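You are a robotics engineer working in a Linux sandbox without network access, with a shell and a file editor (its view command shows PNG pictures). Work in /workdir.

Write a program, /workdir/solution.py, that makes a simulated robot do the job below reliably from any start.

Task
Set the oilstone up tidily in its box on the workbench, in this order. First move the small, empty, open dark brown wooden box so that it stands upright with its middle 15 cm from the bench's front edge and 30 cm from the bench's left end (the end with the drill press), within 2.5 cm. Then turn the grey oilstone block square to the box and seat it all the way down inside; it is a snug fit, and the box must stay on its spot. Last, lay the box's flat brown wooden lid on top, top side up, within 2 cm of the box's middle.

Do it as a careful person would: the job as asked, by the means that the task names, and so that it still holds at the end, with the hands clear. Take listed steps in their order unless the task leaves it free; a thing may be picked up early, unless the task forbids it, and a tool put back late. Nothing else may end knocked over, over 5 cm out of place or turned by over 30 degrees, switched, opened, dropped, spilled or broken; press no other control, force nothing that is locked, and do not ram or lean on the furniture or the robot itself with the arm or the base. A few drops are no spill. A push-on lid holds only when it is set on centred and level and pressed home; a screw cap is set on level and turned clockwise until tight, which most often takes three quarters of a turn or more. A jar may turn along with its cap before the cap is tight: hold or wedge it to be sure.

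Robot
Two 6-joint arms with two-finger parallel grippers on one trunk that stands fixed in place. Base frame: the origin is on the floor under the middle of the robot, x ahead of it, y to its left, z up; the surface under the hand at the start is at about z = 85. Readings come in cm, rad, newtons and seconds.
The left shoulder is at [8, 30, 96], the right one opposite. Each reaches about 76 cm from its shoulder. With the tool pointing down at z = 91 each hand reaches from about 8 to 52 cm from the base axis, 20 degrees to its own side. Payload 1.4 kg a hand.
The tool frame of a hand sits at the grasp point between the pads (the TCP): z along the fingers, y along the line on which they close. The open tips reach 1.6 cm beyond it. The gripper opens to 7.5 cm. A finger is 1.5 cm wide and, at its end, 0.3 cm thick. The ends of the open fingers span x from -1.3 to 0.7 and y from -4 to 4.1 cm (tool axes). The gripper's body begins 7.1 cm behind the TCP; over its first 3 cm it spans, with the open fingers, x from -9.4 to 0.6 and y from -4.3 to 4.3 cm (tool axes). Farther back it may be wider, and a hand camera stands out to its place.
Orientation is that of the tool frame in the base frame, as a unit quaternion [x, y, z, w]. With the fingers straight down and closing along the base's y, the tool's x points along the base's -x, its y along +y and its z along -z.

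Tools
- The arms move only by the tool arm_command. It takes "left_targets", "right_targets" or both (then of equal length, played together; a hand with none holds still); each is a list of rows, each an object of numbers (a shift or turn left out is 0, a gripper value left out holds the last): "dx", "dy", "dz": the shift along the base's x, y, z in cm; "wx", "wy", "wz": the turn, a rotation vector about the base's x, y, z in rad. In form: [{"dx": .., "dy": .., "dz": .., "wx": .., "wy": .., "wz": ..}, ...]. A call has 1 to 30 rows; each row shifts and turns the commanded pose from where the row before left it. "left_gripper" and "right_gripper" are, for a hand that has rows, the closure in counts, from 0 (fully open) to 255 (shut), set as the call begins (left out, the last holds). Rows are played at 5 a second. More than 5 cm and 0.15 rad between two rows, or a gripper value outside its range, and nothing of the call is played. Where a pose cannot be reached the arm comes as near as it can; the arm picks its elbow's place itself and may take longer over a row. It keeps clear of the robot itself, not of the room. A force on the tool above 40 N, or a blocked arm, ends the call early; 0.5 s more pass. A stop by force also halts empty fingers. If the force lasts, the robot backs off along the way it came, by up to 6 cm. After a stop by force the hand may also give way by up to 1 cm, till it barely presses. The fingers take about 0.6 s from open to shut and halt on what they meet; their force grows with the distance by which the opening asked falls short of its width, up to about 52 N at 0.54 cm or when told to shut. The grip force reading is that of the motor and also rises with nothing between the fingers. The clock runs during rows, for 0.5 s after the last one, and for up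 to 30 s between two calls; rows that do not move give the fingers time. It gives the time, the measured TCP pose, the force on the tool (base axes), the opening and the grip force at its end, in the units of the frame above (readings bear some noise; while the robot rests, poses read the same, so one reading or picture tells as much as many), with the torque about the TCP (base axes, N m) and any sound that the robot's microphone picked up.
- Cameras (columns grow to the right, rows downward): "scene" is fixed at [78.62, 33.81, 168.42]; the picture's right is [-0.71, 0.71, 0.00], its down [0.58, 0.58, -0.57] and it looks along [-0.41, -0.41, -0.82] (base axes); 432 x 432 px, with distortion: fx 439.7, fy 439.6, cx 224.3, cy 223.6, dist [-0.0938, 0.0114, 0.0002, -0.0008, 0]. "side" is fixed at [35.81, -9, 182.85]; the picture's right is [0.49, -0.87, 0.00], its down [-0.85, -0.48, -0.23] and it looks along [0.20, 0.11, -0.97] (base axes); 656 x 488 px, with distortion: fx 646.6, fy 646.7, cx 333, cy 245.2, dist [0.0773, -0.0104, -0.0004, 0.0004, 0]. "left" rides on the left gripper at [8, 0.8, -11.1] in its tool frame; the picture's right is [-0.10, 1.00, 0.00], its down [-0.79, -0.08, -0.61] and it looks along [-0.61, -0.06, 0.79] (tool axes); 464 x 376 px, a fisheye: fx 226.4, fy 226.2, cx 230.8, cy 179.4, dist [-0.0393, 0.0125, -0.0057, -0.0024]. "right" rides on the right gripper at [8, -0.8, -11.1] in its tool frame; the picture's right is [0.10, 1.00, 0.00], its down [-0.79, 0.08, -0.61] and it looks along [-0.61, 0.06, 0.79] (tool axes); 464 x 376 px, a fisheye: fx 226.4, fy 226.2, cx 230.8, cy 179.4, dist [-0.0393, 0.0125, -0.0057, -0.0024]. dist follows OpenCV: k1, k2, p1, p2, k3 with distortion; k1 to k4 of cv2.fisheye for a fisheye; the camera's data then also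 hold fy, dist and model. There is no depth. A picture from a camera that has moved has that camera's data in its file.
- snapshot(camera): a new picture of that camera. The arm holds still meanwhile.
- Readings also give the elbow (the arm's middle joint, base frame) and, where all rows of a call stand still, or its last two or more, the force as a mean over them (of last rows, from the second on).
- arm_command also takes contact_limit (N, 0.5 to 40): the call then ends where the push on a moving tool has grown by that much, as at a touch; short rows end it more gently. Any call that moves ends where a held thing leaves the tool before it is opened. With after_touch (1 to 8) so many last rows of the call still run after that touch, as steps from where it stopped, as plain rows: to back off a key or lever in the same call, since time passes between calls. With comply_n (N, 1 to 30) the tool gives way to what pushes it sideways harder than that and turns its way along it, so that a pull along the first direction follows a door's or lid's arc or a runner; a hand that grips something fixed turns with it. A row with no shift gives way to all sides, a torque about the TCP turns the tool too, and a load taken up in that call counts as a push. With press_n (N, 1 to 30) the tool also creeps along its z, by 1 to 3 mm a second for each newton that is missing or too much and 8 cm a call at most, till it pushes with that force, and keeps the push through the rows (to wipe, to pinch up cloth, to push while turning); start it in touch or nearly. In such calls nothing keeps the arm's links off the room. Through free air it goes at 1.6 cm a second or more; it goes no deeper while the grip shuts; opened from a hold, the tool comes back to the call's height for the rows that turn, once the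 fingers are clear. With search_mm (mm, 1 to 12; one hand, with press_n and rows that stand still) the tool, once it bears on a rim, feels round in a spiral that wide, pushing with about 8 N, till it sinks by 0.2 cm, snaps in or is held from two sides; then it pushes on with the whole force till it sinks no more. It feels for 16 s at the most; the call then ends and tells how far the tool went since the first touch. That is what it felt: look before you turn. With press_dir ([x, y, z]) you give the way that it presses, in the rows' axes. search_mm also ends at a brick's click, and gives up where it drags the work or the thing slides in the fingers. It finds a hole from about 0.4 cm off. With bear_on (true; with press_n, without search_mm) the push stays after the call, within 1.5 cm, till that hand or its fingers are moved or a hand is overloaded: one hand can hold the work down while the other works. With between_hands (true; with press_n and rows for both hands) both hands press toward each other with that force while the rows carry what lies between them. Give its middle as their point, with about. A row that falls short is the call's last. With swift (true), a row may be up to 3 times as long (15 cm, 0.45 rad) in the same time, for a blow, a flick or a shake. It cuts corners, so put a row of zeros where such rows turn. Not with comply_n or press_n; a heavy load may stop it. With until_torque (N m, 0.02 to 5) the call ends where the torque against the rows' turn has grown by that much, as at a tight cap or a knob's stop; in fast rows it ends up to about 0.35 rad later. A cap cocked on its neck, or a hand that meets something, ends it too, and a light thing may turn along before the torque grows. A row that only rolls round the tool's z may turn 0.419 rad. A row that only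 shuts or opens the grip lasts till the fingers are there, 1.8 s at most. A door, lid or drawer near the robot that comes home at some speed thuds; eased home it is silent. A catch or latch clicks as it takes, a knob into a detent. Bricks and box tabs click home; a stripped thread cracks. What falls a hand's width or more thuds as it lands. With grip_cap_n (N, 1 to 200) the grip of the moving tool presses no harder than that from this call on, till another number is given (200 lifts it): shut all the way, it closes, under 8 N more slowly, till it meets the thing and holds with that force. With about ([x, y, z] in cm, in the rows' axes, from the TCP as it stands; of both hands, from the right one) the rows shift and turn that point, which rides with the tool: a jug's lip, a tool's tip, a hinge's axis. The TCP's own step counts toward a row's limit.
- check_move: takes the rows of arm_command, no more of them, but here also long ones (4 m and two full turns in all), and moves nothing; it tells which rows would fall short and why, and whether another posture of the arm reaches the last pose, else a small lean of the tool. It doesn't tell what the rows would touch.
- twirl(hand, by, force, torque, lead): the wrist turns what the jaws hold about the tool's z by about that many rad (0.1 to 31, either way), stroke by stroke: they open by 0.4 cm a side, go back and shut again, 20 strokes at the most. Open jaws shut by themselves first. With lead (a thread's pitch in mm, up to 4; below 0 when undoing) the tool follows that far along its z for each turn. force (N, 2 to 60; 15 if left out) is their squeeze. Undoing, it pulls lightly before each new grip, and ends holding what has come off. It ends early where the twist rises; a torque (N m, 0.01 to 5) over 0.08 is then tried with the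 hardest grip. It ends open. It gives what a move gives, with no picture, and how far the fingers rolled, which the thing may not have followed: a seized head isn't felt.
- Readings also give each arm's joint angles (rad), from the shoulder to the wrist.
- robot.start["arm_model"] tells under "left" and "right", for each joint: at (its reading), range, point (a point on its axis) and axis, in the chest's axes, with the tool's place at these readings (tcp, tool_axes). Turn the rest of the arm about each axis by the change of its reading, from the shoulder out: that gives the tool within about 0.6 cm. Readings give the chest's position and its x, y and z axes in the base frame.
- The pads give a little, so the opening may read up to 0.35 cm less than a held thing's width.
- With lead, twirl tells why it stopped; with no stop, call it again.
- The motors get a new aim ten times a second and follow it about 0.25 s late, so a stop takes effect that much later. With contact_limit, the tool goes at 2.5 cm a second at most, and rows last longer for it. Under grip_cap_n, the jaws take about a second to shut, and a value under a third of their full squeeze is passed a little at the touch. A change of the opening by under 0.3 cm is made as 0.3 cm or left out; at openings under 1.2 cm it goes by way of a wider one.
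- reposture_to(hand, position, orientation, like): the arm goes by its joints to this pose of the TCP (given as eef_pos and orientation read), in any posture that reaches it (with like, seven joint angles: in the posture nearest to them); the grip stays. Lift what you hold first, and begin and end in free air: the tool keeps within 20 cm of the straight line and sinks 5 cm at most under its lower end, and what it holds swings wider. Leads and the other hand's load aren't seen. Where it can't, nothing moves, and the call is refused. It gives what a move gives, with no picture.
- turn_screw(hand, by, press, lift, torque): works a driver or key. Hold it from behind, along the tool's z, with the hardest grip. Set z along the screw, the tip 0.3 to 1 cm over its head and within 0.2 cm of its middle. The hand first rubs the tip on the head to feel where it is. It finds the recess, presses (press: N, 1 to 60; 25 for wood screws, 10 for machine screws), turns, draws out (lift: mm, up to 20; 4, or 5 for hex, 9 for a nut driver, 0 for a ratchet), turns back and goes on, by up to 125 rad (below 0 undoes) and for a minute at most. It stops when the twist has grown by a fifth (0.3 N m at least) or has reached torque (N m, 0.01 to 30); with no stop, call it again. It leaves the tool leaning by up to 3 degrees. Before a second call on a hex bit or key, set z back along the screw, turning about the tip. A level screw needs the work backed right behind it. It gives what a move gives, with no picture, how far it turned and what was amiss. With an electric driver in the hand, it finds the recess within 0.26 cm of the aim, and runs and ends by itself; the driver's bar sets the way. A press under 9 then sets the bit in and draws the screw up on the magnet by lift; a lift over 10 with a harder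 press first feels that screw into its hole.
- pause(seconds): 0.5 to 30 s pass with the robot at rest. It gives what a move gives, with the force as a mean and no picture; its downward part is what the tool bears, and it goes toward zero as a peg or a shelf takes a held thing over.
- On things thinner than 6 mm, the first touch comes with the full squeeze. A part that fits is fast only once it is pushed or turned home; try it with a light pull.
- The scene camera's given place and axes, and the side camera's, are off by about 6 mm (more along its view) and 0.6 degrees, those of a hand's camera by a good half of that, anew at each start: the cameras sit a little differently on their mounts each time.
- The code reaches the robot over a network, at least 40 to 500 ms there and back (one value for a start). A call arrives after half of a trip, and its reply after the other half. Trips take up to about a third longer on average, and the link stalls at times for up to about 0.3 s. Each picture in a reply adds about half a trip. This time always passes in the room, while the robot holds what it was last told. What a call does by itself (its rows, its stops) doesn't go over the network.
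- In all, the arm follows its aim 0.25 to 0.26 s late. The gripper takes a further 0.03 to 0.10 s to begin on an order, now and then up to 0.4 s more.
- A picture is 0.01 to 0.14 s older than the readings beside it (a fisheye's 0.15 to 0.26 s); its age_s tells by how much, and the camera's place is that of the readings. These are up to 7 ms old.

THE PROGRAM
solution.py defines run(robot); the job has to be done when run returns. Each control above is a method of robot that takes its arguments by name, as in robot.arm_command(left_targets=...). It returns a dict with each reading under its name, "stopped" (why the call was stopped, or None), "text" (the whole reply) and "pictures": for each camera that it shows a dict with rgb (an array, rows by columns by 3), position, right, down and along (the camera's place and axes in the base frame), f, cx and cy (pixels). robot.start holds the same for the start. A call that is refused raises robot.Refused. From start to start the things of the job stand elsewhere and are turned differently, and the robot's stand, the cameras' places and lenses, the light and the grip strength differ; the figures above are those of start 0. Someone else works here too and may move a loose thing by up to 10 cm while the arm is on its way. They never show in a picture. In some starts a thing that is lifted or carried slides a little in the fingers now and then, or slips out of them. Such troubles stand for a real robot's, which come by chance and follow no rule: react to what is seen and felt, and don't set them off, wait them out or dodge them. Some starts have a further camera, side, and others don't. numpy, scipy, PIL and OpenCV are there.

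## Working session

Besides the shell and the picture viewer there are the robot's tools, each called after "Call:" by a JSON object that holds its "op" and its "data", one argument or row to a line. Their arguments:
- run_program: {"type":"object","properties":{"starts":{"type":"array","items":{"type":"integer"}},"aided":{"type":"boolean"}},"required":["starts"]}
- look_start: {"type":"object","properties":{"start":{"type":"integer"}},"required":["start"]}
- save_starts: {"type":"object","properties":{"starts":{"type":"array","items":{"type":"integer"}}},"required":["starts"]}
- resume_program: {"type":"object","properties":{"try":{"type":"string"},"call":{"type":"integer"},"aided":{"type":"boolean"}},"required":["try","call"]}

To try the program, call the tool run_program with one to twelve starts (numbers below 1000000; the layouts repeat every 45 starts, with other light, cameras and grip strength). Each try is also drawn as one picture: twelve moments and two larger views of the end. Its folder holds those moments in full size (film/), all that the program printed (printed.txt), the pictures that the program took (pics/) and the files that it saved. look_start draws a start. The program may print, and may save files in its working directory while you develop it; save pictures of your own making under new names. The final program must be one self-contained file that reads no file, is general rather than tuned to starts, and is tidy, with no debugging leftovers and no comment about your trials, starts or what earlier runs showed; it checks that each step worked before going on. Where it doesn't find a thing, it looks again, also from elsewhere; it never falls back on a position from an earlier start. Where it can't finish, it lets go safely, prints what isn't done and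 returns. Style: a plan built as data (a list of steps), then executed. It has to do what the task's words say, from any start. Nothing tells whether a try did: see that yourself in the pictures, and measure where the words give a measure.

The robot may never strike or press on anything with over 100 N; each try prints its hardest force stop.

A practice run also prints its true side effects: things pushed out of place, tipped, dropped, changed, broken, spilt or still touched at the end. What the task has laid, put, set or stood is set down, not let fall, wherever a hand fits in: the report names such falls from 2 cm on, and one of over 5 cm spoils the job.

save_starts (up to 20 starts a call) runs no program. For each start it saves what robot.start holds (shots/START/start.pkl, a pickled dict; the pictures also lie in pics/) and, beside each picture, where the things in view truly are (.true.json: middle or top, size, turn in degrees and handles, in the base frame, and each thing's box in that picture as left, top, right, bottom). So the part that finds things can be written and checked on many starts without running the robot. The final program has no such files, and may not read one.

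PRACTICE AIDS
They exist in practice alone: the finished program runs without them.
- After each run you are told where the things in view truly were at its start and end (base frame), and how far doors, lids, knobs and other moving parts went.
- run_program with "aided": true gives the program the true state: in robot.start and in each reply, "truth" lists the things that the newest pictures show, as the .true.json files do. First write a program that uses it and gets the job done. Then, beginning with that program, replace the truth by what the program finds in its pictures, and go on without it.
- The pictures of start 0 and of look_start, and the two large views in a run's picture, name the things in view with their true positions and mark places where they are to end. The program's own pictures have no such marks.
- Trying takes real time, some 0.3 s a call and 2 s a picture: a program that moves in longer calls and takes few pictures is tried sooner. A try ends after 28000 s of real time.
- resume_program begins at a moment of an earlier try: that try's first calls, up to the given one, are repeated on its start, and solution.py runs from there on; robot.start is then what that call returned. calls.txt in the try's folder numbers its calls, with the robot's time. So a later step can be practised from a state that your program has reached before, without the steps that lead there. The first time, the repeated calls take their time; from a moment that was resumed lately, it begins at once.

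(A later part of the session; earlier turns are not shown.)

```bash
cd /workdir; cat src/a_head.py src/b_view.py src/c_fit.py
```

```text
"""Set the oilstone up in its box: the box onto its spot, the stone into the box, the lid on top.

The fixed cameras give a rough map of the bench. Near a part, its wire model is fitted to the picture
of the hand's camera, which gives the part's place and also how far the hand truly leans and sags.
Lengths are in cm and angles in rad, in the robot's base frame.
"""
from collections import namedtuple
from contextlib import suppress
from copy import copy
from itertools import product

import cv2
import numpy as np
from scipy import ndimage
from scipy.spatial.transform import Rotation

DEG = np.pi / 180
BENCH_Z = 85.0
FROM_FRONT, FROM_LEFT = 15.0, 30.0
SIZE = {"box": (6.0, 6.4, 2.7), "stone": (4.8, 5.2, 2.6), "lid": (6.1, 6.5, 1.1),
        "filled": (6.0, 6.4, 3.1), "closed": (6.1, 6.5, 3.8)}
WALL = 0.5
OPENING = 7.5
FINGER_BACK = ((0.2, 1.21), (0.43, 0.11), (0.58, -0.99), (1.0, -2.19), (1.58, -3.49), (2.09, -4.79))
FINGER_FAR_EDGE = ((-1.39, 0.61), (-2.22, -0.59), (-3.01, -1.89), (-3.88, -3.19))
HANDS = ("left", "right")
UP = np.array([0.0, 0.0, 1.0])


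class Setback(Exception):
    """A step went wrong in a way that a fresh look and another attempt may put right."""


# ---------------------------------------------------------------- poses

def rotation(vector):
    return Rotation.from_rotvec(vector).as_matrix()


def rotvec(matrix):
    return Rotation.from_matrix(matrix).as_rotvec()


def wrap(angle, period=2 * np.pi):
    return (angle + period / 2) % period - period / 2


class Pose:
    """A rigid placement. A part's frame lies in the middle of its underside, x along its short side."""

    def __init__(self, p=(0, 0, 0), R=None):
        self.p = np.array(p, float)
        self.R = np.eye(3) if R is None else np.array(R, float)

    @staticmethod
    def flat(x, y, yaw, z=BENCH_Z):
        return Pose((x, y, z), rotation(yaw * UP))

    def __matmul__(self, other):
        return Pose(self.p + self.R @ other.p, self.R @ other.R)

    def inverse(self):
        return Pose(-self.R.T @ self.p, self.R.T)

    def apply(self, points):
        return np.asarray(points) @ self.R.T + self.p

    def moved(self, shift, turn=(0, 0, 0)):
        return Pose(self.p + shift, rotation(turn) @ self.R)

    def raised(self, height):
        return self.moved(height * UP)

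    def spun(self, angle):
        return Pose(self.p, self.R @ rotation(angle * UP))

    def way_to(self, other):
        """The motion that leads to another pose: a shift, then a turn."""
        return np.r_[other.p - self.p, rotvec(other.R @ self.R.T)]

    def toward(self, other, share):
        return self.moved(*np.split(share * self.way_to(other), 2))

    @property
    def xy(self):
        return self.p[:2]

    @property
    def yaw(self):
        return np.arctan2(self.R[1, 0] - self.R[0, 1], self.R[0, 0] + self.R[1, 1])

    @property
    def lean(self):
        return np.arccos(np.clip(self.R[2, 2], -1, 1))


def distance(a, b):
    return float(np.linalg.norm(np.asarray(a) - b))


# ---------------------------------------------------------------- pictures

class View:
    """A picture with its camera's lens and pose."""

    def __init__(self, picture):
        axes = np.column_stack([picture["right"], picture["down"], picture["along"]])
        self.pose = Pose(picture["position"], Rotation.from_matrix(axes).as_matrix())
        self.focal = np.array([picture["f"], picture.get("fy", picture["f"])])
        self.centre = np.array([picture["cx"], picture["cy"]])
        self.dist = np.array(picture.get("dist", np.zeros(5)), float)
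        self.fisheye = picture.get("model") == "fisheye"
        self.rgb = np.asarray(picture["rgb"], np.float32)
        self.covers = []
        self._gradients, self._edge_maps = {}, {}

    def covered(self, covers):
        """The same view with more things known to stand in the way."""
        view = copy(self)
        view.covers = self.covers + covers
        return view

    def project(self, points):
        """Pixels of points, and whether they lie within the picture."""
        x, y, z = np.moveaxis((np.asarray(points) - self.pose.p) @ self.pose.R, -1, 0)
        k = self.dist
        if self.fisheye:
            r = np.hypot(x, y) + 1e-9
            angle = np.arctan2(r, z)
            a2 = np.minimum(angle, 1.2) ** 2
            scale = angle * (1 + a2 * (k[0] + a2 * (k[1] + a2 * (k[2] + a2 * k[3])))) / r
            u, v, ahead = x * scale, y * scale, angle < 1.04
        else:
            x, y = x / np.maximum(z, 1e-3), y / np.maximum(z, 1e-3)
            r2 = np.minimum(x * x + y * y, 1.5)
            scale = 1 + r2 * (k[0] + r2 * (k[1] + r2 * k[4]))
            u = x * scale + 2 * k[2] * x * y + k[3] * (r2 + 2 * x * x)
            v = y * scale + 2 * k[3] * x * y + k[2] * (r2 + 2 * y * y)
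            ahead = r2 < 1.5
        pixels = np.stack([u, v], -1) * self.focal + self.centre
        limit = np.array(self.rgb.shape[1::-1]) - 3
        return pixels, ahead & ((pixels > 2) & (pixels < limit)).all(-1)

    def colours(self, points):
        pixels, inside = self.project(points)
        return sample(self.rgb, pixels), inside

    def gradients(self, blur):
        """The slopes of brightness and of two hues across and down the picture, relative to the local brightness."""
        if blur not in self._gradients:
            mix = np.array([[0.3, 0.59, 0.11], [1.1, -0.2, -0.9], [0.9, -1.4, 0.5]], np.float32)
            image = self.rgb @ mix.T
            level = cv2.GaussianBlur(image[..., 0], (0, 0), 6)[..., None] + 20
            image = cv2.GaussianBlur(image, (0, 0), blur)
            self._gradients[blur] = [np.gradient(image, axis=a) / level for a in (1, 0)]
        return self._gradients[blur]

    def edge_maps(self, blur):
        """For eight directions, how clearly each pixel lies on an edge that faces that way."""
        if blur not in self._edge_maps:
            across, down = self.gradients(blur)
            maps = [saturated(0.7 * np.linalg.norm(across * np.cos(a) + down * np.sin(a), axis=-1))
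                    for a in np.arange(8) * np.pi / 8]
            self._edge_maps[blur] = [np.float32(maps[k] - 0.5 * maps[k - 4]) for k in range(8)]
        return self._edge_maps[blur]


def saturated(strength):
    return strength ** 2 / (strength ** 2 + 0.03 ** 2)


def sample(image, pixels):
    """An image's values at any array of sub-pixel places."""
    flat = np.asarray(pixels, np.float32).reshape(-1, 2)
    padded = np.pad(flat, ((0, -len(flat) % 256), (0, 0))).reshape(-1, 256, 2)
    values = cv2.remap(image, padded, None, cv2.INTER_LINEAR, borderMode=cv2.BORDER_REPLICATE)
    return values.reshape(-1, image.shape[2])[:len(flat)].reshape(*np.shape(pixels)[:-1], -1)


# ---------------------------------------------------------------- fitting wire models

Solid = namedtuple("Solid", "normals offsets")
Trace = namedtuple("Trace", "index pixels normals expected weights")
Fit = namedtuple("Fit", "pose spread score")


def block(low, high):
    return Solid(np.vstack([np.eye(3), -np.eye(3)]), np.r_[high, -np.asarray(low)])


def hidden(points, eye, covers):
    """Which points lie, for the eye, behind any of the covers, which are pairs of a pose and a convex solid."""
    result = np.zeros(points.shape[:-1], bool)
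    for pose, solid in covers:
        normals = solid.normals @ pose.R.T
        room = solid.offsets - (points - pose.p) @ normals.T
        rate = (eye - points) @ normals.T
        cut = room / np.where(np.abs(rate) < 1e-9, 1e-9, rate)
        enter = np.where(rate < -1e-9, cut, 0).max(-1)
        leave = np.where(rate < -1e-9, 1, cut).min(-1)
        result |= np.maximum(enter, 0) < np.minimum(leave, 1)
    return result


class Wire:
    """A thing's edges in short pieces.

    An edge is given by its two ends, the normals of its two faces and its sort: an "outer" one can stand out
    against the bench, a "hollow" one is where two faces meet in a groove.
    """

    def __init__(self, edges, solids):
        self.solids, self.neighbours = solids, []
        points, faces, sorts = [], [], []
        for start, end, first, second, sort in edges:
            count = max(1, round(distance(start, end) / 1.3))
            steps = np.linspace(0.06, 0.94, 5 * count).reshape(count, 5, 1)
            points += list(start + steps * (np.asarray(end) - start))
            faces += [(first, second)] * count
            sorts += [sort] * count
        self.points, self.faces, self.sorts = np.array(points), np.array(faces, float), np.array(sorts)

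    def among(self, covers, pose):
        """The same wire with covers that stand around it at this pose, and that go with it to any other."""
        wire = copy(self)
        wire.neighbours = [(pose.inverse() @ at, solid) for at, solid in covers]
        return wire

    def trace(self, view, pose, with_covers=True):
        """The pieces in sight: their pixels, their normals there and the change of colour due across them.

        From close by, the outline weighs more than the edges within it, which are often faint.
        """
        points, faces = pose.apply(self.points), self.faces @ pose.R.T
        middles, eye = points[:, 2], view.pose.p
        rays = (eye - middles) / np.linalg.norm(eye - middles, axis=1, keepdims=True)
        facing = np.einsum("nfi,ni->nf", faces, rays)
        pixels, inside = view.project(points)
        covers = [(pose, solid) for solid in self.solids] + [(pose @ at, solid) for at, solid in self.neighbours]
        lifted = points[:, ::2] + 0.02 * faces.sum(1)[:, None]
        shown = inside.all(1) & ~hidden(lifted, eye, covers).any(1) & (facing > 0.03).any(1)
        if with_covers:
            shown &= ~hidden(lifted, eye, view.covers).any(1)
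        along = pixels[:, -1] - pixels[:, 0]
        length = np.linalg.norm(along, axis=1, keepdims=True) + 1e-9
        normals = along[:, ::-1] * (1, -1) / length
        outward = np.sign(((view.project(middles + 0.05 * faces.sum(1))[0] - pixels[:, 2]) * normals).sum(1))
        inward = np.where(self.sorts == "hollow", 0.05, -0.05)[:, None] * faces[:, 1]
        first_side = np.sign(((view.project(middles + inward)[0] - pixels[:, 2]) * normals).sum(1))
        crease = (facing > 0).all(1)
        expected = np.where(crease[:, None], np.outer(first_side * (faces[:, 0, 2] > 0.8), (1, 0, 0)),
                            np.outer(outward * (self.sorts == "outer"), (1, 1, 0)))
        index = np.flatnonzero(shown & (length[:, 0] > 1.5))
        weights = np.where(view.fisheye & (crease | (self.sorts != "outer")), 0.5, 1.0)
        return Trace(index, pixels[index], normals[index], expected[index], weights[index])


def part_shape(kind, base=0.0):
    """The edges and solids of a part whose underside lies at height base."""
    bevel = 0.0 if kind == "stone" else 0.03
    a, b = SIZE[kind][0] / 2 - bevel, SIZE[kind][1] / 2 - bevel
    foot, top, wall = base + bevel, base + SIZE[kind][2] - bevel, WALL - 2 * bevel

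    def ring(inset, z, face, sort):
        sign = 1 if sort == "outer" else -1
        for side in (1, -1):
            x, y = side * (a - inset), side * (b - inset)
            yield (x, -y, z), (x, y, z), face, (sign * side, 0, 0), sort
            yield (-x, y, z), (x, y, z), face, (0, sign * side, 0), sort

    edges = [*ring(0, top, UP, "outer"), *ring(0, foot, -UP, "outer")]
    edges += [((i * a, j * b, foot), (i * a, j * b, top), (i, 0, 0), (0, j, 0), "outer")
              for i, j in product((1, -1), repeat=2)]
    if kind != "box":
        return edges, [block((-a, -b, foot), (a, b, top))]
    edges += [*ring(wall, top, UP, "inner"), *ring(wall, WALL, UP, "hollow")]
    return edges, [block((-a, -b, foot), (a, b, WALL)),
                   block((-a, -b, foot), (wall - a, b, top)), block((a - wall, -b, foot), (a, b, top)),
                   block((-a, -b, foot), (a, wall - b, top)), block((-a, b - wall, foot), (a, b, top))]


def filled_box_shape():
    """The box with the stone seated in it."""
    (box_edges, box_solids), (stone_edges, stone_solids) = part_shape("box"), part_shape("stone", WALL)
    edges = [edge for edge in box_edges if edge[4] == "outer"]
    edges += [(*edge[:4], "inner") for edge in stone_edges[:4]]
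    return edges, box_solids + stone_solids


def box_walls_shape():
    """The foot and the upright edges of the box, which look the same whatever lies in or on it."""
    edges, solids = part_shape("box")
    return edges[4:12], solids


def open_fingers_wire(opening):
    """The outlines of the two fingers as a hand's camera sees them, in the tool frame."""
    edges = []
    for side in (1, -1):
        face = side * opening / 2
        back = [(0.7, face + side * thick, z) for thick, z in FINGER_BACK]
        far = [(x, face, z) for x, z in FINGER_FAR_EDGE]
        edges += [(a, b, (1, 0, 0), (0, side, 0), "outer") for a, b in zip(back, back[1:])]
        edges += [(a, b, (0, -side, 0), (-0.8, 0, 0.6), "outer") for a, b in zip(far, far[1:])]
        edges.append(((0.7, face - side * 0.05, 1.31), (0.7, face + side * 0.15, 1.31), (1, 0, 0), UP, "outer"))
    return Wire(edges, [])


def gripper_solids(opening):
    """Generous hulls of the two fingers and of the gripper's body, in the tool frame."""
    fingers = [Solid(np.array([(0, -side, 0), (1, 0, 0), (0, 0, 1), (0, 0, -1), (-1, 0, 0.65), (0, side, 0.32)]),
                     np.array([0.05 - opening / 2, 0.85, 1.75, 8.0, 2.0, opening / 2 + 0.75])) for side in (1, -1)]
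    return fingers + [block((-9.4, -6, -20), (0.6, 6, -6.3))]


WIRES = {kind: Wire(*part_shape(kind)) for kind in ("box", "stone", "lid", "closed")}
WIRES.update(filled=Wire(*filled_box_shape()), walls=Wire(*box_walls_shape()))


def covers_of(kind, pose, margin=0.0):
    return [(pose, Solid(solid.normals, solid.offsets + margin)) for solid in WIRES[kind].solids]


def spread_of(place, height, lean, yaw):
    """The covariance of a pose: of its shift, then of its turn."""
    return np.diag(np.square([place, place, height, lean, lean, yaw]))


def swing_about(pose, pivot, angle):
    """The covariance that a pose gets from an unknown turn about a point."""
    lever = np.vstack([np.cross(np.eye(3), pose.p - pivot).T, np.eye(3)])
    return angle ** 2 * lever @ lever.T


def edge_profiles(view, trace, offsets, blur):
    """For each piece, how much of an edge there is at these distances across it.

    From close by, a slope that lasts all the way across is a shadow's soft border and counts for little.
    """
    at = trace.pixels[:, None] + offsets[:, None, None] * trace.normals[:, None, None]
    slope = sum(sample(part, at).mean(2) * trace.normals[:, None, axis, None]
                for axis, part in enumerate(view.gradients(blur)))
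    wrong_way = (slope * trace.expected[:, None]).sum(-1) < 0
    strength = np.linalg.norm(slope, axis=-1)
    strength -= 0.8 * view.fisheye * strength.min(1, keepdims=True)
    return strength * np.where(wrong_way, 0.4, 1.0)


def refine(view, wire, prior, spread, shift=None, widths=(3.0, 2.0, 1.3, 0.9, 0.7, 0.7)):
    """Pull a wire onto the picture's edges. With shift, it is first carried that many pixels across the picture."""
    pose, stiffness = prior, np.linalg.inv(spread)
    for width in ([None] if shift is not None else []) + list(widths):
        trace = wire.trace(view, pose)
        if len(trace.index) < 5:
            return Fit(pose, spread, 0.0)
        local = wire.points[trace.index, 2]
        if width is None:
            peaks, worth = (trace.normals @ shift)[:, None], np.ones((len(local), 1))
        else:
            offsets = np.arange(-2.5 * width - 1, 2.5 * width + 1.01, 0.5)
            profile = edge_profiles(view, trace, offsets, 1.2 if width > 1.5 else 0.7)
            before, here, after = profile[:, :-2], profile[:, 1:-1], profile[:, 2:]
            peaks = offsets[1:-1] + 0.25 * (before - after) / np.minimum(before - 2 * here + after, -1e-9)
            worth = np.where((here >= before) & (here > after), saturated(here), 0)
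            peaks = np.where(worth > 0, peaks, 0)
        for _ in range(3):
            points = pose.apply(local)
            pixels = view.project(points)[0]
            rate = np.stack([((view.project(points + step)[0] - pixels) * trace.normals).sum(1)
                             for step in 0.01 * np.eye(3)], 1) / 0.01
            jacobian = np.hstack([rate, np.cross(points - pose.p, rate)])
            misses = peaks - ((pixels - trace.pixels[:, 2]) * trace.normals).sum(1)[:, None]
            match = worth if width is None else worth * np.exp(-0.5 * (misses / width) ** 2)
            share = match / (match.sum(1, keepdims=True) + 0.02)
            weight = trace.weights[:, None] * match * share / (0.5 * (width or 1.0)) ** 2
            strayed = prior.way_to(pose)
            information = stiffness + jacobian.T @ (weight.sum(1)[:, None] * jacobian)
            step = np.linalg.solve(information, jacobian.T @ (weight * misses).sum(1) - stiffness @ strayed)
            pose = pose.moved(step[:3], step[3:])
    return Fit(pose, np.linalg.inv(information), match.max(1) @ trace.weights / (trace.weights.sum() + 2))


def best_fits(view, wire, guesses, reach, keep=4):
    """Slide each guess, a pose with its covariance, over the picture by up to reach cm, and refine the best."""
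    middle = guesses[0][0].p
    scale = view.focal[0] / distance(middle, view.pose.p)
    stride = 2 if scale > 8 else 1
    span = stride * int(np.ceil(reach * scale / stride))
    contrast = [np.pad(layer, span + 1) for layer in view.edge_maps(1.2 if stride == 1 else 1.6)]
    found = []
    for pose, spread in guesses:
        trace = wire.trace(view, pose, with_covers=reach < 1.3)
        total = np.zeros((2 * span // stride + 1,) * 2, np.float32)
        bins = np.round(np.arctan2(trace.normals[:, 1], trace.normals[:, 0]) * 8 / np.pi).astype(int) % 8
        for k, weight, piece in zip(bins, trace.weights, np.round(trace.pixels[:, 1::2]).astype(int) + 1):
            for u, v in piece:
                total += weight * contrast[k][v:v + 2 * span + 1:stride, u:u + 2 * span + 1:stride]
        row, column = np.unravel_index(total.argmax(), total.shape)
        found.append((total.max() / (trace.weights.sum() + 2), pose, spread, np.array([column, row]) * stride - span))
    found.sort(key=lambda item: -item[0])
    return [refine(view, wire, pose, spread, shift=shift, widths=(2.0, 1.3, 0.9, 0.7, 0.7)[2 - stride:])
            for _, pose, spread, shift in found[:keep]]


def search(view, wire, guesses, reach, keep=4):
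    return max(best_fits(view, wire, guesses, reach, keep), key=lambda fit: fit.score)


def best_way_round(view, wire, fit, spread):
    """A part is nearly square: try it a quarter turn round as well."""
    return max(fit, refine(view, wire, fit.pose.spun(np.pi / 2), spread), key=lambda way: way.score)
```

```bash
cd /workdir; cat src/d_map.py src/e_arm.py
```

```text
# ---------------------------------------------------------------- the bench from afar

CELL = 0.25
GRID_X, GRID_Y = np.arange(20, 85, CELL), np.arange(-60, 62, CELL)


def tints(rgb):
    """Brightness, warmth (red over blue) and redness (red over green), as logarithms."""
    r, g, b = np.moveaxis(np.log(rgb + 4), -1, 0)
    return np.stack([g, r - b, r - g], -1)


class Overhead:
    """A view laid flat on the bench's plane."""

    def __init__(self, view):
        self.view = view
        x, y = np.meshgrid(GRID_X, GRID_Y, indexing="ij")
        points = np.stack([x, y, np.full_like(x, BENCH_Z)], -1)
        rgb, self.inside = view.colours(points)
        self.inside &= ~hidden(points, view.pose.p, view.covers)
        self.tints = tints(cv2.GaussianBlur(rgb, (0, 0), 0.8))
        lit = self.tints[self.inside & (self.tints[..., 0] > np.log(30))]
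        self.wood = np.median(lit[lit[:, 1] >= np.percentile(lit[:, 1], 70)], 0) if len(lit) else np.zeros(3)
        self.paleness = np.clip((self.wood[1] - self.tints[..., 1]) / 0.35, -0.3, 1.2)

    def edge(self, origin, outward, length):
        """How far from origin, going outward, the bench's top ends; looked for over that length to either side.

        Gives the distance and how clear the edge is, or None.
        """
        steps, sideways = np.arange(0, 50, CELL), np.arange(-length, length, 2 * CELL)
        xy = origin + steps[:, None, None] * outward + sideways[:, None] * outward[::-1] * (1, -1)
        cells = ((xy - (GRID_X[0], GRID_Y[0])) / CELL)[..., ::-1]
        layers = np.dstack([self.tints[..., 0] + 1.5 * self.tints[..., 1], self.paleness, self.inside])
        level, pale, inside = np.moveaxis(sample(np.float32(layers), cells), -1, 0)
        wooden, inside = pale < 0.6, inside > 0.99
        seen = inside[:-6] & inside[6:]
        drop = np.where(seen & wooden[:-6], level[1:-5] - level[5:-1], 0)
        count = np.maximum(seen.sum(1), 1)
        support, clearness = (drop > 0.15).sum(1) / count, np.clip(drop, 0, 0.8).sum(1) / count
        wood_beyond = np.array([(wooden & inside)[k + 20:k + 50].sum() / (inside[k + 20:k + 50].sum() + 30)
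                                for k in range(len(drop))])
        good = (support > 0.55) & (count >= 8) & (wood_beyond < 0.5)
        peaks = np.flatnonzero(good & (clearness == ndimage.maximum_filter1d(clearness, 5)))
        if not len(peaks):
            return None
        near = slice(max(peaks[0] - 2, 0), peaks[0] + 3)
        return np.average(steps[3:-3][near], weights=clearness[near] ** 2), clearness[peaks[0]]

    def front_edge(self):
        """A point on the bench's front edge and the direction into the bench, or None."""
        origin, found = np.array([65.0, 0.0]), []
        for angle in np.arange(-10, 10.1, 0.5) * DEG:
            inward = np.array([np.cos(angle), np.sin(angle)])
            edge = self.edge(origin, -inward, 25)
            if edge:
                found.append((edge[1], origin - edge[0] * inward, inward))
        best = max((clearness for clearness, _, _ in found), default=None)
        clear = [line for clearness, *line in found if clearness > 0.95 * best]
        return np.mean(clear, 0) if clear else None

    def corner(self, point, inward):
        """Where the front edge, given by a point and the direction into the bench, meets the left end, or None."""
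        leftward = inward[::-1] * (-1, 1)
        edge = self.edge(point + 12 * inward + 10 * leftward, leftward, 11)
        return None if edge is None else point + (10 + edge[0]) * leftward

    def blobs(self, count):
        """The places where a patch of about a part's size stands out from the wood around it."""
        darkness = np.clip((self.wood[0] - self.tints[..., 0]) / 0.7, 0, 1)
        odd = np.where(self.inside, np.maximum(self.paleness, 0.6 * self.paleness + 0.6 * darkness), 0.5)
        inner, near, wide = (cv2.blur(odd, (n, n)) for n in (15, 35, 51))
        stands_out = inner - (wide * 51 ** 2 - near * 35 ** 2) / (51 ** 2 - 35 ** 2)
        peaks = np.argwhere((stands_out == ndimage.maximum_filter(stands_out, 13)) & (stands_out > 0.2) & self.inside)
        peaks = sorted(peaks, key=lambda cell: -stands_out[tuple(cell)])
        return [(GRID_X[i], GRID_Y[j]) for i, j in peaks[:count]]

    def top_tints(self, kind, pose):
        """The tints in the middle of a part's top, compared with the bench's."""
        patch = [(x, y, SIZE[kind][2]) for x, y in product(np.linspace(-1.6, 1.6, 5), repeat=2)]
        return np.median(tints(self.view.colours(pose.apply(patch))[0]), 0) - self.wood

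    def has_colour_of(self, kind, pose):
        bright, warmth, redness = self.top_tints(kind, pose)
        if kind in ("stone", "filled"):
            return -1.0 < bright < 0.4 and warmth < -0.25 and redness < -0.11
        return -1.6 < bright < (0.0 if kind == "box" else 0.4) and warmth < -0.15 and -0.2 < redness < 0.08

    def candidates(self, kinds, places, spread):
        """All fits of these kinds of part to the blobs at these places, as pairs of kind and fit."""
        fits, eye = [], self.view.pose.p
        for (x, y), kind in product(places, kinds):
            xy = np.array([x, y]) + (eye[:2] - (x, y)) * SIZE[kind][2] / 2 / (eye[2] - BENCH_Z)
            if self.has_colour_of(kind, Pose.flat(*xy, 0)):
                guesses = [(Pose.flat(*xy, yaw), spread) for yaw in np.arange(0, 180, 7.5) * DEG]
                fit = search(self.view, WIRES[kind], guesses, 2.2, keep=2)
                fit = best_way_round(self.view, WIRES[kind], fit, spread)
                if fit.score > 0.45 and self.has_colour_of(kind, fit.pose):
                    fits.append((kind, fit))
        return fits


# ---------------------------------------------------------------- the arms

Held = namedtuple("Held", "kind pose score")
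TINY = 0.01 * DEG
STILL = np.zeros(6)
JOINT_PLAY = np.array([0.003, 0.013, 0.005, 0.005, 0.005, 0.004])


def tool_axes(heading, tilt):
    """The orientation of a hand whose fingers lean from straight down toward the heading."""
    return rotation(heading * UP) @ rotation((0, np.pi - tilt, 0))


def forward_of(tool):
    """The level direction in which a hand faces, away from its camera."""
    ahead = np.cross(tool.R[:, 1], UP)
    return ahead / np.linalg.norm(ahead)


def short_of(tool, back, up):
    return tool.moved(up * UP - back * forward_of(tool))


def size_of(motion, lever):
    """The length of a motion's shift, or of its turn at that lever if this is more."""
    return max(np.linalg.norm(motion[:3]), lever * np.linalg.norm(motion[3:]))


def in_steps(motion, count):
    count = int(np.clip(np.ceil(count), 1, 27))
    return [motion / count] * count


class Arm:
    """One arm, and what its camera has taught about how far the hand truly is from where it is read."""

    def __init__(self, robot, hand):
        self.robot, self.hand = robot, hand
        self.offset, self.slant, self.doubt, self.leeway = np.zeros(3), np.eye(3), 2.0, 4.2
        self.held, self.sag, self.lost_reach, self.mishaps = None, np.zeros(6), 0.0, []
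        self._measure_links(robot.start["arm_model"][hand], robot.start["chest position"])
        self._read(robot.start)
        self.aim = self.reading
        self.parking = Pose((21.0, 1.1 * self.base[1], BENCH_Z + 15), tool_axes(0, 0))
        view = View(robot.start["pictures"][hand])
        self.mount = self.given_mount = self.reading.inverse() @ view.pose
        self.mount_score = 0.5
        self._find_mount(view)

    @property
    def pose(self):
        return Pose(self.reading.p + self.offset, self.slant @ self.reading.R)

    @property
    def load(self):
        """The pose of the part in the fingers."""
        return self.pose @ self.held.pose

    # reach

    def _measure_links(self, model, chest):
        self.base, shoulder, _, elbow, knuckle, pivot, roll = np.array(model["point"]) + chest
        tool = Pose(np.add(model["tcp"], chest), np.transpose(model["tool_axes"]))
        wrist = roll + tool.R[:, 2] * ((pivot - roll) @ tool.R[:, 2])
        self.wrist, self.wrist_link = tool.inverse().apply(wrist), distance(wrist, knuckle)
        self.shoulder = np.array([distance(shoulder[:2], self.base[:2]), shoulder[2]])
        self.length = distance(shoulder, elbow) + distance(elbow, knuckle)
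        self.turning = np.any(model["axis"], axis=1)
        self.hinges = np.add(model["point"], chest)[self.turning], np.array(model["axis"])[self.turning]
        self.zeros = np.array(model["at"])[self.turning]

    def _jacobian(self):
        link, columns = Pose(), []
        for point, axis, angle in zip(*self.hinges, self.joints - self.zeros):
            columns.append(np.r_[np.cross(link.R @ axis, self.reading.p - link.apply(point)), link.R @ axis])
            turn = rotation(axis * angle)
            link = link @ Pose(point - turn @ point, turn)
        return np.transpose(columns)

    def slack(self, tool):
        """How much farther the arm could stretch with its hand at this pose."""
        wrist = tool.apply(self.wrist)
        radius = distance(wrist[:2], self.base[:2])
        along = np.array([tool.R[:2, 2] @ (wrist - self.base)[:2] / radius, tool.R[2, 2]])
        knuckle = (radius, wrist[2]) - self.wrist_link * along / np.linalg.norm(along)
        return self.length - distance(knuckle, self.shoulder)

    def homeward(self, tool):
        """The level direction from the hand to the shoulder."""
        return (self.base - tool.p) * (1, 1, 0) / distance(self.base[:2], tool.xy)

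    def within_reach(self, tool, slack):
        """The pose drawn toward the shoulder as far as it takes to leave the arm that much slack."""
        for pull in np.arange(0, 25, 0.2):
            pose = tool.moved(pull * self.homeward(tool))
            if self.slack(pose) >= slack:
                break
        return pose

    def twist(self, tool):
        """The angle between the way the hand faces and the way from the shoulder to it."""
        return np.arccos(np.clip(-forward_of(tool) @ self.homeward(tool), -1, 1))

    # moving

    def _read(self, reply):
        axes = Rotation.from_quat(reply[self.hand + "_orientation"]).as_matrix()
        self.reading = Pose(reply[self.hand + "_eef_pos"], axes)
        self.joints = np.array(reply[self.hand + "_joint angles"])[self.turning]
        self.opening = reply[self.hand + "_opening"]

    def _command(self, motions, **options):
        rows = [dict(zip(("dx", "dy", "dz", "wx", "wy", "wz"), map(float, motion))) for motion in motions]
        reply = self.robot.arm_command(**{self.hand + "_targets": rows}, **options)
        self._read(reply)
        for motion in motions:
            self.aim = self.reading if reply["stopped"] else self.aim.moved(motion[:3], motion[3:])
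        if self.held and self.opening < min(SIZE[self.held.kind][:2]) - 0.8:
            kind, self.held = self.held.kind, None
            raise Setback(f"the {kind} has left the fingers")
        if reply["stopped"]:
            raise Setback(f"the {self.hand} arm was stopped: {reply['stopped']}")

    def _lag(self):
        """How far each joint is behind its aim, beyond its steady sag."""
        return np.linalg.pinv(self._jacobian()) @ self.reading.way_to(self.aim) - self.sag

    def _strain(self):
        """How far the aim lies beyond something that holds the hand back."""
        lag = self._lag()
        return np.linalg.norm(self._jacobian()[:3] @ (lag - np.clip(lag, -JOINT_PLAY, JOINT_PLAY)))

    def _drop_lost_aim(self):
        """A large lag in free air means that the arm has given up part of its aim."""
        if self.pose.p[2] > BENCH_Z + 8 and np.abs(self._lag() + self.sag).max() > 0.08:
            self.aim, self.sag = self.reading, np.zeros(6)

    def nudge(self, motion, stride=1.0):
        """Shift and turn the arm's aim, by about stride cm a row.

        Friction holds a joint until its aim leads by the joint's play. The first two rows take that play up.
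        """
        self._drop_lost_aim()
        jacobian, before = self._jacobian(), self.joints
        rates = np.linalg.pinv(jacobian) @ motion
        way = np.sign(rates) * (np.abs(rates) > 0.002)
        take_up = jacobian @ (way * np.clip(JOINT_PLAY - way * self._lag(), 0, 0.04))
        self.doubt = min(self.doubt + 0.05 * size_of(motion, 20), 2.0)
        self._command(in_steps(take_up, 2) + in_steps(motion, size_of(motion, 20) / stride) + [STILL])
        went = self.joints - before
        self.sag += 0.5 * np.clip(self._lag() - np.sign(went) * JOINT_PLAY, -0.01, 0.01) * (np.abs(went) > 0.003)

    def relax(self):
        """Bring the aim back to where the hand is, so that it presses on nothing."""
        self._drop_lost_aim()
        motion = self.aim.way_to(self.reading) + self._jacobian() @ self.sag
        self._command(in_steps(motion, size_of(motion, 20) / 0.5) + [STILL])

    def go(self, target, stride=1.0, within=None):
        """Move straight to a pose. With within, correct what is missed until the hand is about that near."""
        wanted = Pose(target.p - self.offset, self.slant.T @ target.R)
        goal = self.within_reach(wanted, 0.5)
        self.nudge(self.reading.way_to(goal), stride)
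        if within is None:
            return
        for patience in (1.0, 1.4, 1.8):
            if size_of(self.reading.way_to(goal), 8) < patience * within or self._strain() > 3:
                break
            self.nudge(self.reading.way_to(goal), stride)
        if size_of(self.reading.way_to(goal), 8) > 1.8 * within + 1 or distance(goal.p, wanted.p) > 4 * within:
            self.mishaps.append(target)
            self.relax()
            raise Setback(f"the {self.hand} hand does not get where it should")

    def rise(self, height):
        """Go up, and a little toward the shoulder, until the hand is at least that high over the bench."""
        missing = BENCH_Z + height - self.pose.p[2]
        if missing > 0:
            above = self.pose.moved((missing + 1) * (UP + 0.4 * self.homeward(self.pose)))
            self.go(self.within_reach(above, 1.5), stride=2.0, within=1.5)

    def park(self):
        if distance(self.reading.p, self.parking.p) > 5:
            self.rise(10)
            self.offset, self.slant = np.zeros(3), np.eye(3)
            self.go(self.parking, stride=2.8, within=3.0)

    def lower_onto(self, level=BENCH_Z):
        """Take the held part down in short steps to about that level, until the hand no longer follows."""
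        start, gap, sag, push = self.pose, self.load.p[2] - level, self.sag.copy(), 0.0
        while start.p[2] - self.pose.p[2] < gap + 3:
            before = self.pose.p
            self.nudge(np.r_[0.5 * (start.xy - before[:2]), -0.4, 0, 0, 0], stride=0.3)
            sunk, self.sag = before[2] - self.pose.p[2], sag.copy()
            push = push + 0.4 - sunk if sunk < 0.2 else 0.0
            if push > np.clip(gap - (start.p[2] - self.pose.p[2]), 0.3, 1.5):
                return
        raise Setback("nothing is felt under the hand")

    def open(self):
        self.held = None
        self._command([STILL] * 4, **{self.hand + "_gripper": 0})

    def shut(self):
        self._command([STILL] * 4, **{self.hand + "_gripper": 255})

    def hold(self, kind, part):
        """Take note of the part that the fingers have shut on, and so have centred and squared between them."""
        inside = self.pose.inverse() @ part
        axis = np.argmax(np.abs(inside.R[1]))
        squared = rotation(np.cross(inside.R[:, axis], (0, np.sign(inside.R[1, axis]), 0))) @ inside.R
        self.held = Held(kind, Pose(inside.p * (1, 0, 1), squared), None)

    def bring(self, pose, **options):
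        """Move the held part to a pose."""
        self.go(pose @ self.held.pose.inverse(), **options)

    # seeing

    def _find_mount(self, view):
        """The open fingers show where the camera truly sits on the hand."""
        tool = view.pose @ self.given_mount.inverse()
        spread = spread_of(0.4, 0.4, TINY, TINY) + swing_about(tool, view.pose.p, 0.35 * DEG)
        ray = (view.pose.p - tool.p) / distance(view.pose.p, tool.p)
        guesses = [(tool.moved(step * ray), spread) for step in np.linspace(-1.2, 1.2, 9)]
        fit = search(view, open_fingers_wire(self.opening), guesses, 1.0)
        if fit.score > self.mount_score:
            self.mount, self.mount_score = fit.pose.inverse() @ view.pose, fit.score

    def _follow_load(self, view):
        """Check how the held part lies in the fingers: it can slide along the pads and swing between them."""
        wire, load, axes = WIRES[self.held.kind], self.load, np.kron(np.eye(2), self.pose.R)

        def spread(slide, swing):
            return axes @ np.diag(np.square([slide, 0.1, slide, 0.7 * DEG, swing, 0.7 * DEG])) @ axes.T

        if self.held.score is None:
            fit = search(view, wire, [(load, spread(0.15, 1 * DEG))], 0.4)
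        else:
            fit = refine(view, wire, load, spread(0.03, 0.2 * DEG), widths=(0.9, 0.7))
            if fit.score > 0.7 * self.held.score:
                return
        for swings in ((0,), (-8 * DEG, 8 * DEG)):
            if fit.score < 0.75 * (self.held.score or 0.6):
                guesses = [(load.moved(step * view.pose.R[:, 2], swing * self.pose.R[:, 1]), spread(0.4, 3 * DEG))
                           for step, swing in product((0, -0.6, 0.6), swings)]
                slid = search(view, wire, guesses, 1.2)
                fit = slid if slid.score > fit.score + 0.12 else fit
        if fit.score > 0.4:
            self.held = Held(self.held.kind, self.pose.inverse() @ fit.pose, fit.score)

    def look(self):
        """A picture from the hand's camera, placed where that is believed to be."""
        view = View(self.robot.snapshot(camera=self.hand)["pictures"][self.hand])
        self.reading = view.pose @ self.given_mount.inverse()
        if self.opening > OPENING - 0.2 and self.mount_score < 0.75:
            self._find_mount(view)
        view.pose = self.pose @ self.mount
        view.covers = [(self.pose, solid) for solid in gripper_solids(self.opening)]
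        if self.held:
            self._follow_load(view)
            view.covers += covers_of(self.held.kind, self.load, 0.1)
        return view

    def locate(self, view, kind, believed, covers=()):
        """The fit that the picture gives for a part that is believed to be at a pose, or None."""
        doubt, ray = self.doubt, (believed.p - view.pose.p) / distance(believed.p, view.pose.p)
        spread = spread_of(doubt, 0.75 * doubt, TINY, 4 * DEG * doubt)
        spread += swing_about(believed, self.pose.p, 2 * DEG * doubt)
        steps = np.linspace(-doubt, doubt, 1 + 2 * int(np.ceil(1.5 * doubt)))
        guesses = [(believed.moved(1.5 * far * ray, 4 * DEG * turn * UP), spread)
                   for far, turn in product(steps, steps)]
        fit = max(best_fits(view, WIRES[kind].among(covers, believed), guesses, 2.25 * doubt),
                  key=lambda fit: fit.score - 0.015 * (distance(fit.pose.p, believed.p) / doubt) ** 2)
        return fit if fit.score > (0.38 if kind == "box" else 0.45) else None

    def sight(self, kind, believed, covers):
        """Correct the hand's pose by where a part is seen. Gives the part's pose, turned as it is seen to be.

        Gives None if the part is not there, or so far off that it must have been moved.
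        """
        fit, tcp = self.locate(self.look(), kind, believed, covers), self.pose.p
        if fit is None:
            return None
        seen = fit.pose
        upright = rotation(np.cross(seen.R[:, 2], believed.R[:, 2]))
        offset = self.offset + believed.p - tcp - upright @ (seen.p - tcp)
        if np.linalg.norm((offset + 0.5 * UP) * (1, 1, 1.4)) > self.leeway:
            self.leeway += 0.15
            return None
        self.offset, self.slant, self.doubt = offset, upright @ self.slant, 0.3
        self.lost_reach = max(self.slack(self.pose) - self.slack(self.reading), 0)
        return believed.spun(Pose(R=believed.R.T @ upright @ seen.R).yaw)
```

```bash
cd /workdir; cat src/f_plan.py src/g_bench.py
```

```text
# ---------------------------------------------------------------- choosing grips

Move = namedtuple("Move", "cost arm grip target")
TIP_HEIGHT = {"box": 1.25, "filled": 1.0, "closed": 0.4, "stone": 1.35, "lid": 0.2}
HOVER = (4, 8)
TILTS = np.arange(10, 71, 5) * DEG
CAMERA_POINTS, CAMERA_RADIUS = [(8.0, 1.5, -11.1), (8.0, -1.5, -11.1)], 2.0
FINGER_POINTS = [(x, side * y, z) for side in (1, -1) for x, y, z in
                 ((0.7, 2.8, 1.6), (0.7, 4.0, 1.6), (-0.6, 4.0, 1.6), (0.7, 4.4, -1.0), (-2.2, 4.2, -0.6),
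                  (0.7, 5.3, -3.5))]
ENTRY_LEAN = 8 * DEG
RIM = SIZE["box"][2]


def grips_on(kind):
    """The ways to hold a part, each a cost of its own and a pose of the hand in the part's frame."""
    for quarter, tilt, unusual in product(range(4), TILTS, (False, True)):
        if kind == "stone":
            cost, tips, back = ((tilt - 20 * DEG) / (14 * DEG)) ** 2 + 6 * unusual, 0.5 * unusual, 0
        else:
            cost = ((tilt - 15 * DEG) / (25 * DEG)) ** 2 + 2.25 * unusual + 0.2 * (quarter % 2 == 0)
            tips, back = 0, 1.5 * unusual
        height = TIP_HEIGHT[kind] + tips + 1.6 * np.cos(tilt) + 0.7 * np.sin(tilt)
        yield cost, short_of(Pose(height * UP, tool_axes(quarter * np.pi / 2, tilt)), 0.9 * np.sin(tilt) + back, 0)


GRIPS = {kind: list(grips_on(kind)) for kind in TIP_HEIGHT}


def room_around(points, others):
    """How far each point is from the nearest of the other parts."""
    room = np.full(len(points), 20.0)
    for kind, pose in others:
        half = np.array(SIZE[kind]) / 2
        outside = np.abs((points - pose.p) @ pose.R - half * UP) - half
        room = np.minimum(room, np.linalg.norm(np.maximum(outside, 0), axis=1) + np.minimum(outside.max(1), 0))
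    return room


def room_for_hand(tool, others):
    room = room_around(tool.apply(CAMERA_POINTS + FINGER_POINTS), others)
    return min(room[:2].min() - CAMERA_RADIUS, room[2:].min())


def room_for_part(kind, pose, others):
    shares = np.linspace(-0.5, 0.5, 5)
    return room_around(pose.apply(np.array(list(product(shares, shares, [0.05]))) * SIZE[kind]), others).min()


def effort(arm, tool, others):
    """How awkward a pose of the hand is, by the arm's reach and by the room around the fingers and the camera."""
    twist, headroom = arm.twist(tool), tool.apply(CAMERA_POINTS)[:, 2].min() - CAMERA_RADIUS - BENCH_Z
    if twist > 80 * DEG or headroom < 0.3:
        return np.inf
    slack = min(arm.slack(tool), arm.slack(short_of(tool, *HOVER)) + 0.5)
    if slack < 1.0:
        return np.inf
    stretch = 0.4 * max(4.5 + arm.lost_reach - slack, 0) ** 2 + 2 * max(2.2 + arm.lost_reach - slack, 0) ** 2
    cramp = max(1.3 - min(room_for_hand(tool, others), headroom), 0)
    failures = sum(size_of(tool.way_to(pose), 30) < 10 for pose in arm.mishaps)
    return (twist / (50 * DEG)) ** 2 + stretch + 8 * cramp ** 2 + 2 * failures ** 2


def uphill(grip, part):
    """The grip shifted toward the raised end of a leaning part."""
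    ahead = forward_of(grip)
    return grip.moved(ahead * np.clip(2.4 * part.R[2] @ ahead, -1.3, 1.3))


def best_move(arms, kind, source, near_source, targets, near_target):
    """The easiest way for one hand to take a part from source to one of the targets, each a cost and a pose."""
    best = Move(np.inf, None, None, None)
    for arm, (own, grip) in product(arms, GRIPS[kind]):
        grip = uphill(grip, source) if source.lean > 5 * DEG else grip
        picking = own + effort(arm, source @ grip, near_source) if own < best.cost else np.inf
        for extra, target in targets:
            if picking + extra < best.cost:
                cost = picking + extra + effort(arm, target @ grip, near_target)
                if cost < best.cost:
                    best = Move(cost, arm, grip, target)
    return best


def far_corner(base, box):
    """The signs, along the box's own axes, of its corner that is farthest from an arm's base."""
    return np.where((box.p - base) @ box.R < 0, -1.0, 1.0) * (1, 1, 0)


def leaning(kind, box, toward, beyond, height, lean):
    """The stone or the lid leaning toward a corner or a wall of the box, which is given by signs along its axes.

    Its lowest point is height over the rim, and that far beyond where it will be once it is seated.
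    """
    half, axes = toward * SIZE[kind] / 2, rotation(lean * np.cross(UP, toward))
    return box @ Pose(half + beyond * toward + (RIM + height) * UP - axes @ half, axes)


def both_ways(pose):
    return [pose, pose.spun(np.pi)]


def way_into(arms, kind, source, box, others):
    """The easiest move that takes the stone into the box or the lid onto it."""
    moves = []
    for arm in arms:
        beyond, lean = (0.1, ENTRY_LEAN) if kind == "stone" else (0, 0)
        targets = [(0, leaning(kind, way, far_corner(arm.base, way), beyond, 0, lean)) for way in both_ways(box)]
        moves.append(best_move([arm], kind, source, others + [("filled", box)], targets, others))
    return min(moves, key=lambda move: move.cost)


# ---------------------------------------------------------------- what is where

Report = namedtuple("Report", "camera weight parts front corner")
Sighting = namedtuple("Sighting", "report score xy yaw")
LOOSE = {"box": ("stone", "lid"), "filled": ("lid",), "closed": ()}
WITH = {"stone": "filled", "lid": "closed"}
SEAT = {"stone": WALL, "lid": RIM}
REACH = 70.0


class Bench:
    """The bench's front left corner, and the parts as last seen: the box (empty, filled or closed) and loose ones."""

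    def __init__(self, shoulders):
        self.shoulders = shoulders
        self.box_kind, self.next_kind, self.parts = "box", None, {}
        self.corner = self.inward = None
        self.biases, self.not_seen = {}, []

    @property
    def box(self):
        return self.parts[self.box_kind]

    @property
    def kinds(self):
        return (self.box_kind, *LOOSE[self.box_kind])

    @property
    def spot(self):
        return self.point(FROM_FRONT, FROM_LEFT)

    def point(self, from_front, from_left):
        return self.corner + from_front * self.inward + from_left * self.inward[::-1] * (1, -1)

    def others(self, *kinds):
        return [(kind, pose) for kind, pose in self.parts.items() if kind not in kinds]

    def becomes(self, box_kind):
        box, self.box_kind, self.next_kind = self.box, box_kind, None
        self.parts = {kind: pose for kind, pose in self.parts.items() if kind in LOOSE[box_kind]} | {box_kind: box}

    def report(self, camera, view):
        """What one picture shows. A hand's camera counts for little, as its pose is known less well."""
        overhead = Overhead(view)
        weight, spread = (0.1, spread_of(2, 1.5, 3 * DEG, 10 * DEG)) if camera in HANDS else (
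            1.0, spread_of(2, 0.15, 0.5 * DEG, 10 * DEG))
        front = overhead.front_edge() if self.corner is None else None
        corner = None if front is None else overhead.corner(*front)
        kinds = self.kinds + ((self.next_kind,) if self.next_kind else ())
        places = [xy for xy in overhead.blobs(12) if min(distance(xy, at) for at in self.shoulders) < REACH]
        parts = [(kind, fit.pose, fit.score * self._trust(kind, fit.pose))
                 for kind, fit in overhead.candidates(kinds, places, spread)
                 if kind != self.next_kind or distance(fit.pose.xy, self.box.xy) < 14]
        return Report(camera, weight, parts, front, corner)

    def _trust(self, kind, pose):
        """Less for each time that a hand has looked for that kind of part there in vain."""
        return 0.8 ** sum(kind == sought and distance(pose.xy, xy) < 2.5 for sought, xy in self.not_seen)

    def update(self, reports, witnesses):
        """Merge the reports and tell what is missing. The corner is found once so many witnesses agree on it."""
        changed = best_supported(reports, self.next_kind)
        if support(changed) > support(best_supported(reports, self.box_kind)):
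            self.parts[self.box_kind] = self._merge(self.next_kind, changed)
            self.not_seen.append((self.next_kind, self.box.xy))
            raise Setback("the box needs another look")
        found = {}
        for kind in self.kinds:
            sightings = best_supported(reports, kind, [pose.xy for pose in found.values()])
            if sightings:
                found[kind] = self._merge(kind, sightings)
        self.parts.update(found)
        if self.corner is None:
            self._settle_corner(reports, witnesses)
        return [kind for kind in self.kinds if kind not in found] + ["bench's corner"] * (self.corner is None)

    def _mean(self, places):
        """The mean of places, each paired with its report, less what each camera is known to be off by."""
        return np.average([xy - self.biases.get(report.camera, 0) for report, xy in places], 0,
                          [report.weight for report, _ in places])

    def _merge(self, kind, sightings):
        fixed = {seen.report.camera: seen.xy for seen in sightings if seen.report.camera not in HANDS}
        if kind == self.box_kind and len(fixed) > 1:
            self.biases = {camera: xy - np.mean(list(fixed.values()), 0) for camera, xy in fixed.items()}
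        xy, known = self._mean([(seen.report, seen.xy) for seen in sightings]), self.parts.get(kind)
        yaw = max(sightings, key=lambda seen: seen.report.weight * seen.score).yaw
        if known and distance(known.xy, xy) < 3.5 and abs(wrap(yaw - known.yaw, np.pi / 2)) < 10 * DEG:
            yaw = known.yaw + wrap(yaw - known.yaw, np.pi / 2)
        return Pose.flat(*xy, yaw)

    def _settle_corner(self, reports, witnesses):
        corners = [(report, report.corner) for report in reports if report.corner is not None]
        groups = [[(report, xy) for report, xy in corners if distance(xy, centre) < 4] for _, centre in corners]
        agreed = max(groups, key=len, default=[])
        if len(agreed) >= witnesses:
            fronts = [report for report in reports if report.front is not None]
            fronts = [report for report in fronts if abs((report.front[0] - agreed[0][1]) @ report.front[1]) < 4]
            inward = sum(report.weight * report.front[1] for report in fronts)
            self.inward, corner = inward / np.linalg.norm(inward), self._mean(agreed)
            front = self._mean([(report, report.front[0]) for report in fronts])
            self.corner = corner + self.inward * ((front - corner) @ self.inward)


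def support(sightings):
    return sum(seen.report.weight * seen.score for seen in sightings)


def best_supported(reports, kind, taken=()):
    """The sightings, one a report, of the place not yet taken where the reports most agree on that kind of part."""
    sightings = [Sighting(report, score, pose.xy, pose.yaw) for report in reports for seen, pose, score in report.parts
                 if seen == kind and all(distance(pose.xy, xy) > 4.8 for xy in taken)]
    sightings.sort(key=lambda seen: seen.score)
    groups = [{id(seen.report): seen for seen in sightings if distance(seen.xy, centre.xy) < 3.5}.values()
              for centre in sightings]
    return list(max(groups, key=support, default=[]))


def looks_like(overhead, kind, pose):
    """Whether a top at this pose has the stone's grey or the lid's brown, as the case may be."""
    return (overhead.top_tints(kind, pose)[2] < -0.125) == (kind == "stone")


def shows_recess(view, lid):
    """Whether the lid lies upside down: then the inside of its far wall shows darker than its middle."""
    ahead = (lid.p - view.pose.p) @ lid.R
    axis, (middle, wall) = np.argmax(np.abs(ahead[:2])), np.zeros((2, 9, 3))
    middle[:, 1 - axis] = wall[:, 1 - axis] = np.linspace(-1.5, 1.5, 9)
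    middle[:, 2], wall[:, 2] = SIZE["lid"][2], SIZE["lid"][2] - 0.3
    wall[:, axis] = np.sign(ahead[axis]) * (SIZE["lid"][axis] / 2 - WALL)
    return view.colours(lid.apply(wall))[0].sum() < 0.6 * view.colours(lid.apply(middle))[0].sum()


def is_askew(pose):
    return pose.p[2] > BENCH_Z + 0.7 or pose.lean > 12 * DEG


def off_centre(view, lid):
    """How far a lid that lies about level on the box is from the box's middle, judged by the box's foot."""
    below = Pose.flat(*lid.xy, lid.yaw, lid.p[2] - RIM - 0.25)
    guesses = [(below.moved((x, y, 0), turn * DEG * UP), spread_of(0.7, 0.4, 1.5 * DEG, 4 * DEG))
               for x, y, turn in product((-2, -1, 0, 1, 2), (-2, -1, 0, 1, 2), (-10, 0, 10))]
    box = search(view.covered(covers_of("lid", lid, 0.05)), WIRES["walls"], guesses, 0.9)
    ray = box.pose.p - view.pose.p
    inside = box.pose.moved(ray * (below.p[2] - box.pose.p[2]) / ray[2]).inverse() @ lid
    return np.linalg.norm(inside.xy) if box.score > 0.3 and inside.lean < 12 * DEG else np.inf


def is_seated(view, kind, box):
    """Whether a hand's camera sees the stone or the lid in its seat, if the box is at this pose."""
    seat, spread = box @ Pose(SEAT[kind] * UP), spread_of(0.1 if kind == "stone" else 0.5, 0.3, 2 * DEG, 3 * DEG)
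    part = search(view.covered(covers_of("box", box)), WIRES[kind], [(seat, spread)], 0.6)
    if part.score < 0.5 or not looks_like(Overhead(view), kind, part.pose):
        return False
    if kind == "lid":
        return off_centre(view, part.pose) < 0.8
    inside = seat.inverse() @ part.pose
    return np.linalg.norm(inside.xy) < 0.5 and abs(inside.p[2]) < 0.35 and inside.lean < 7 * DEG


def part_near(views, kind, box):
    """The stone or the lid, lying anyhow in, on or against the box: its fit in each view, or none if they disagree."""
    wire, underside, rim = WIRES[kind], Pose(-SIZE[kind][2] / 2 * UP), box.p + RIM * UP
    leans = [lean * DEG * rotation(way * np.pi / 4 * UP)[0] for lean, way in product((14, 28, 42), range(8))]
    turns = [rotation(yaw * DEG * UP) @ rotation(lean) for yaw in range(0, 180, 15) for lean in [0 * UP] + leans]
    views, found = [view.covered(covers_of("box", box)) for view in views], []
    for view in views:
        overhead = Overhead(view)
        for far in np.arange(-4.5, 4.6, 1.5):
            middle = rim + far * (rim - view.pose.p) / distance(rim, view.pose.p)
            guesses = [(Pose(middle, turn) @ underside, spread_of(1, 1, 8 * DEG, 8 * DEG)) for turn in turns]
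            found += [fit for fit in best_fits(view, wire, guesses, 5.5, keep=5)
                      if distance(fit.pose.p, rim) < 8 and looks_like(overhead, kind, fit.pose)]
    tracks = [[search(view, wire, [(fit.pose, spread_of(0.4, 0.4, 2.5 * DEG, 2.5 * DEG))], 1.2) for view in views]
              for fit in sorted(found, key=lambda fit: -fit.score)[:20]]
    return max((track for track in tracks if mean_score(track) > 0.55), key=mean_score, default=[])


def mean_score(fits):
    return sum(fit.score for fit in fits) / max(len(fits), 1)
```

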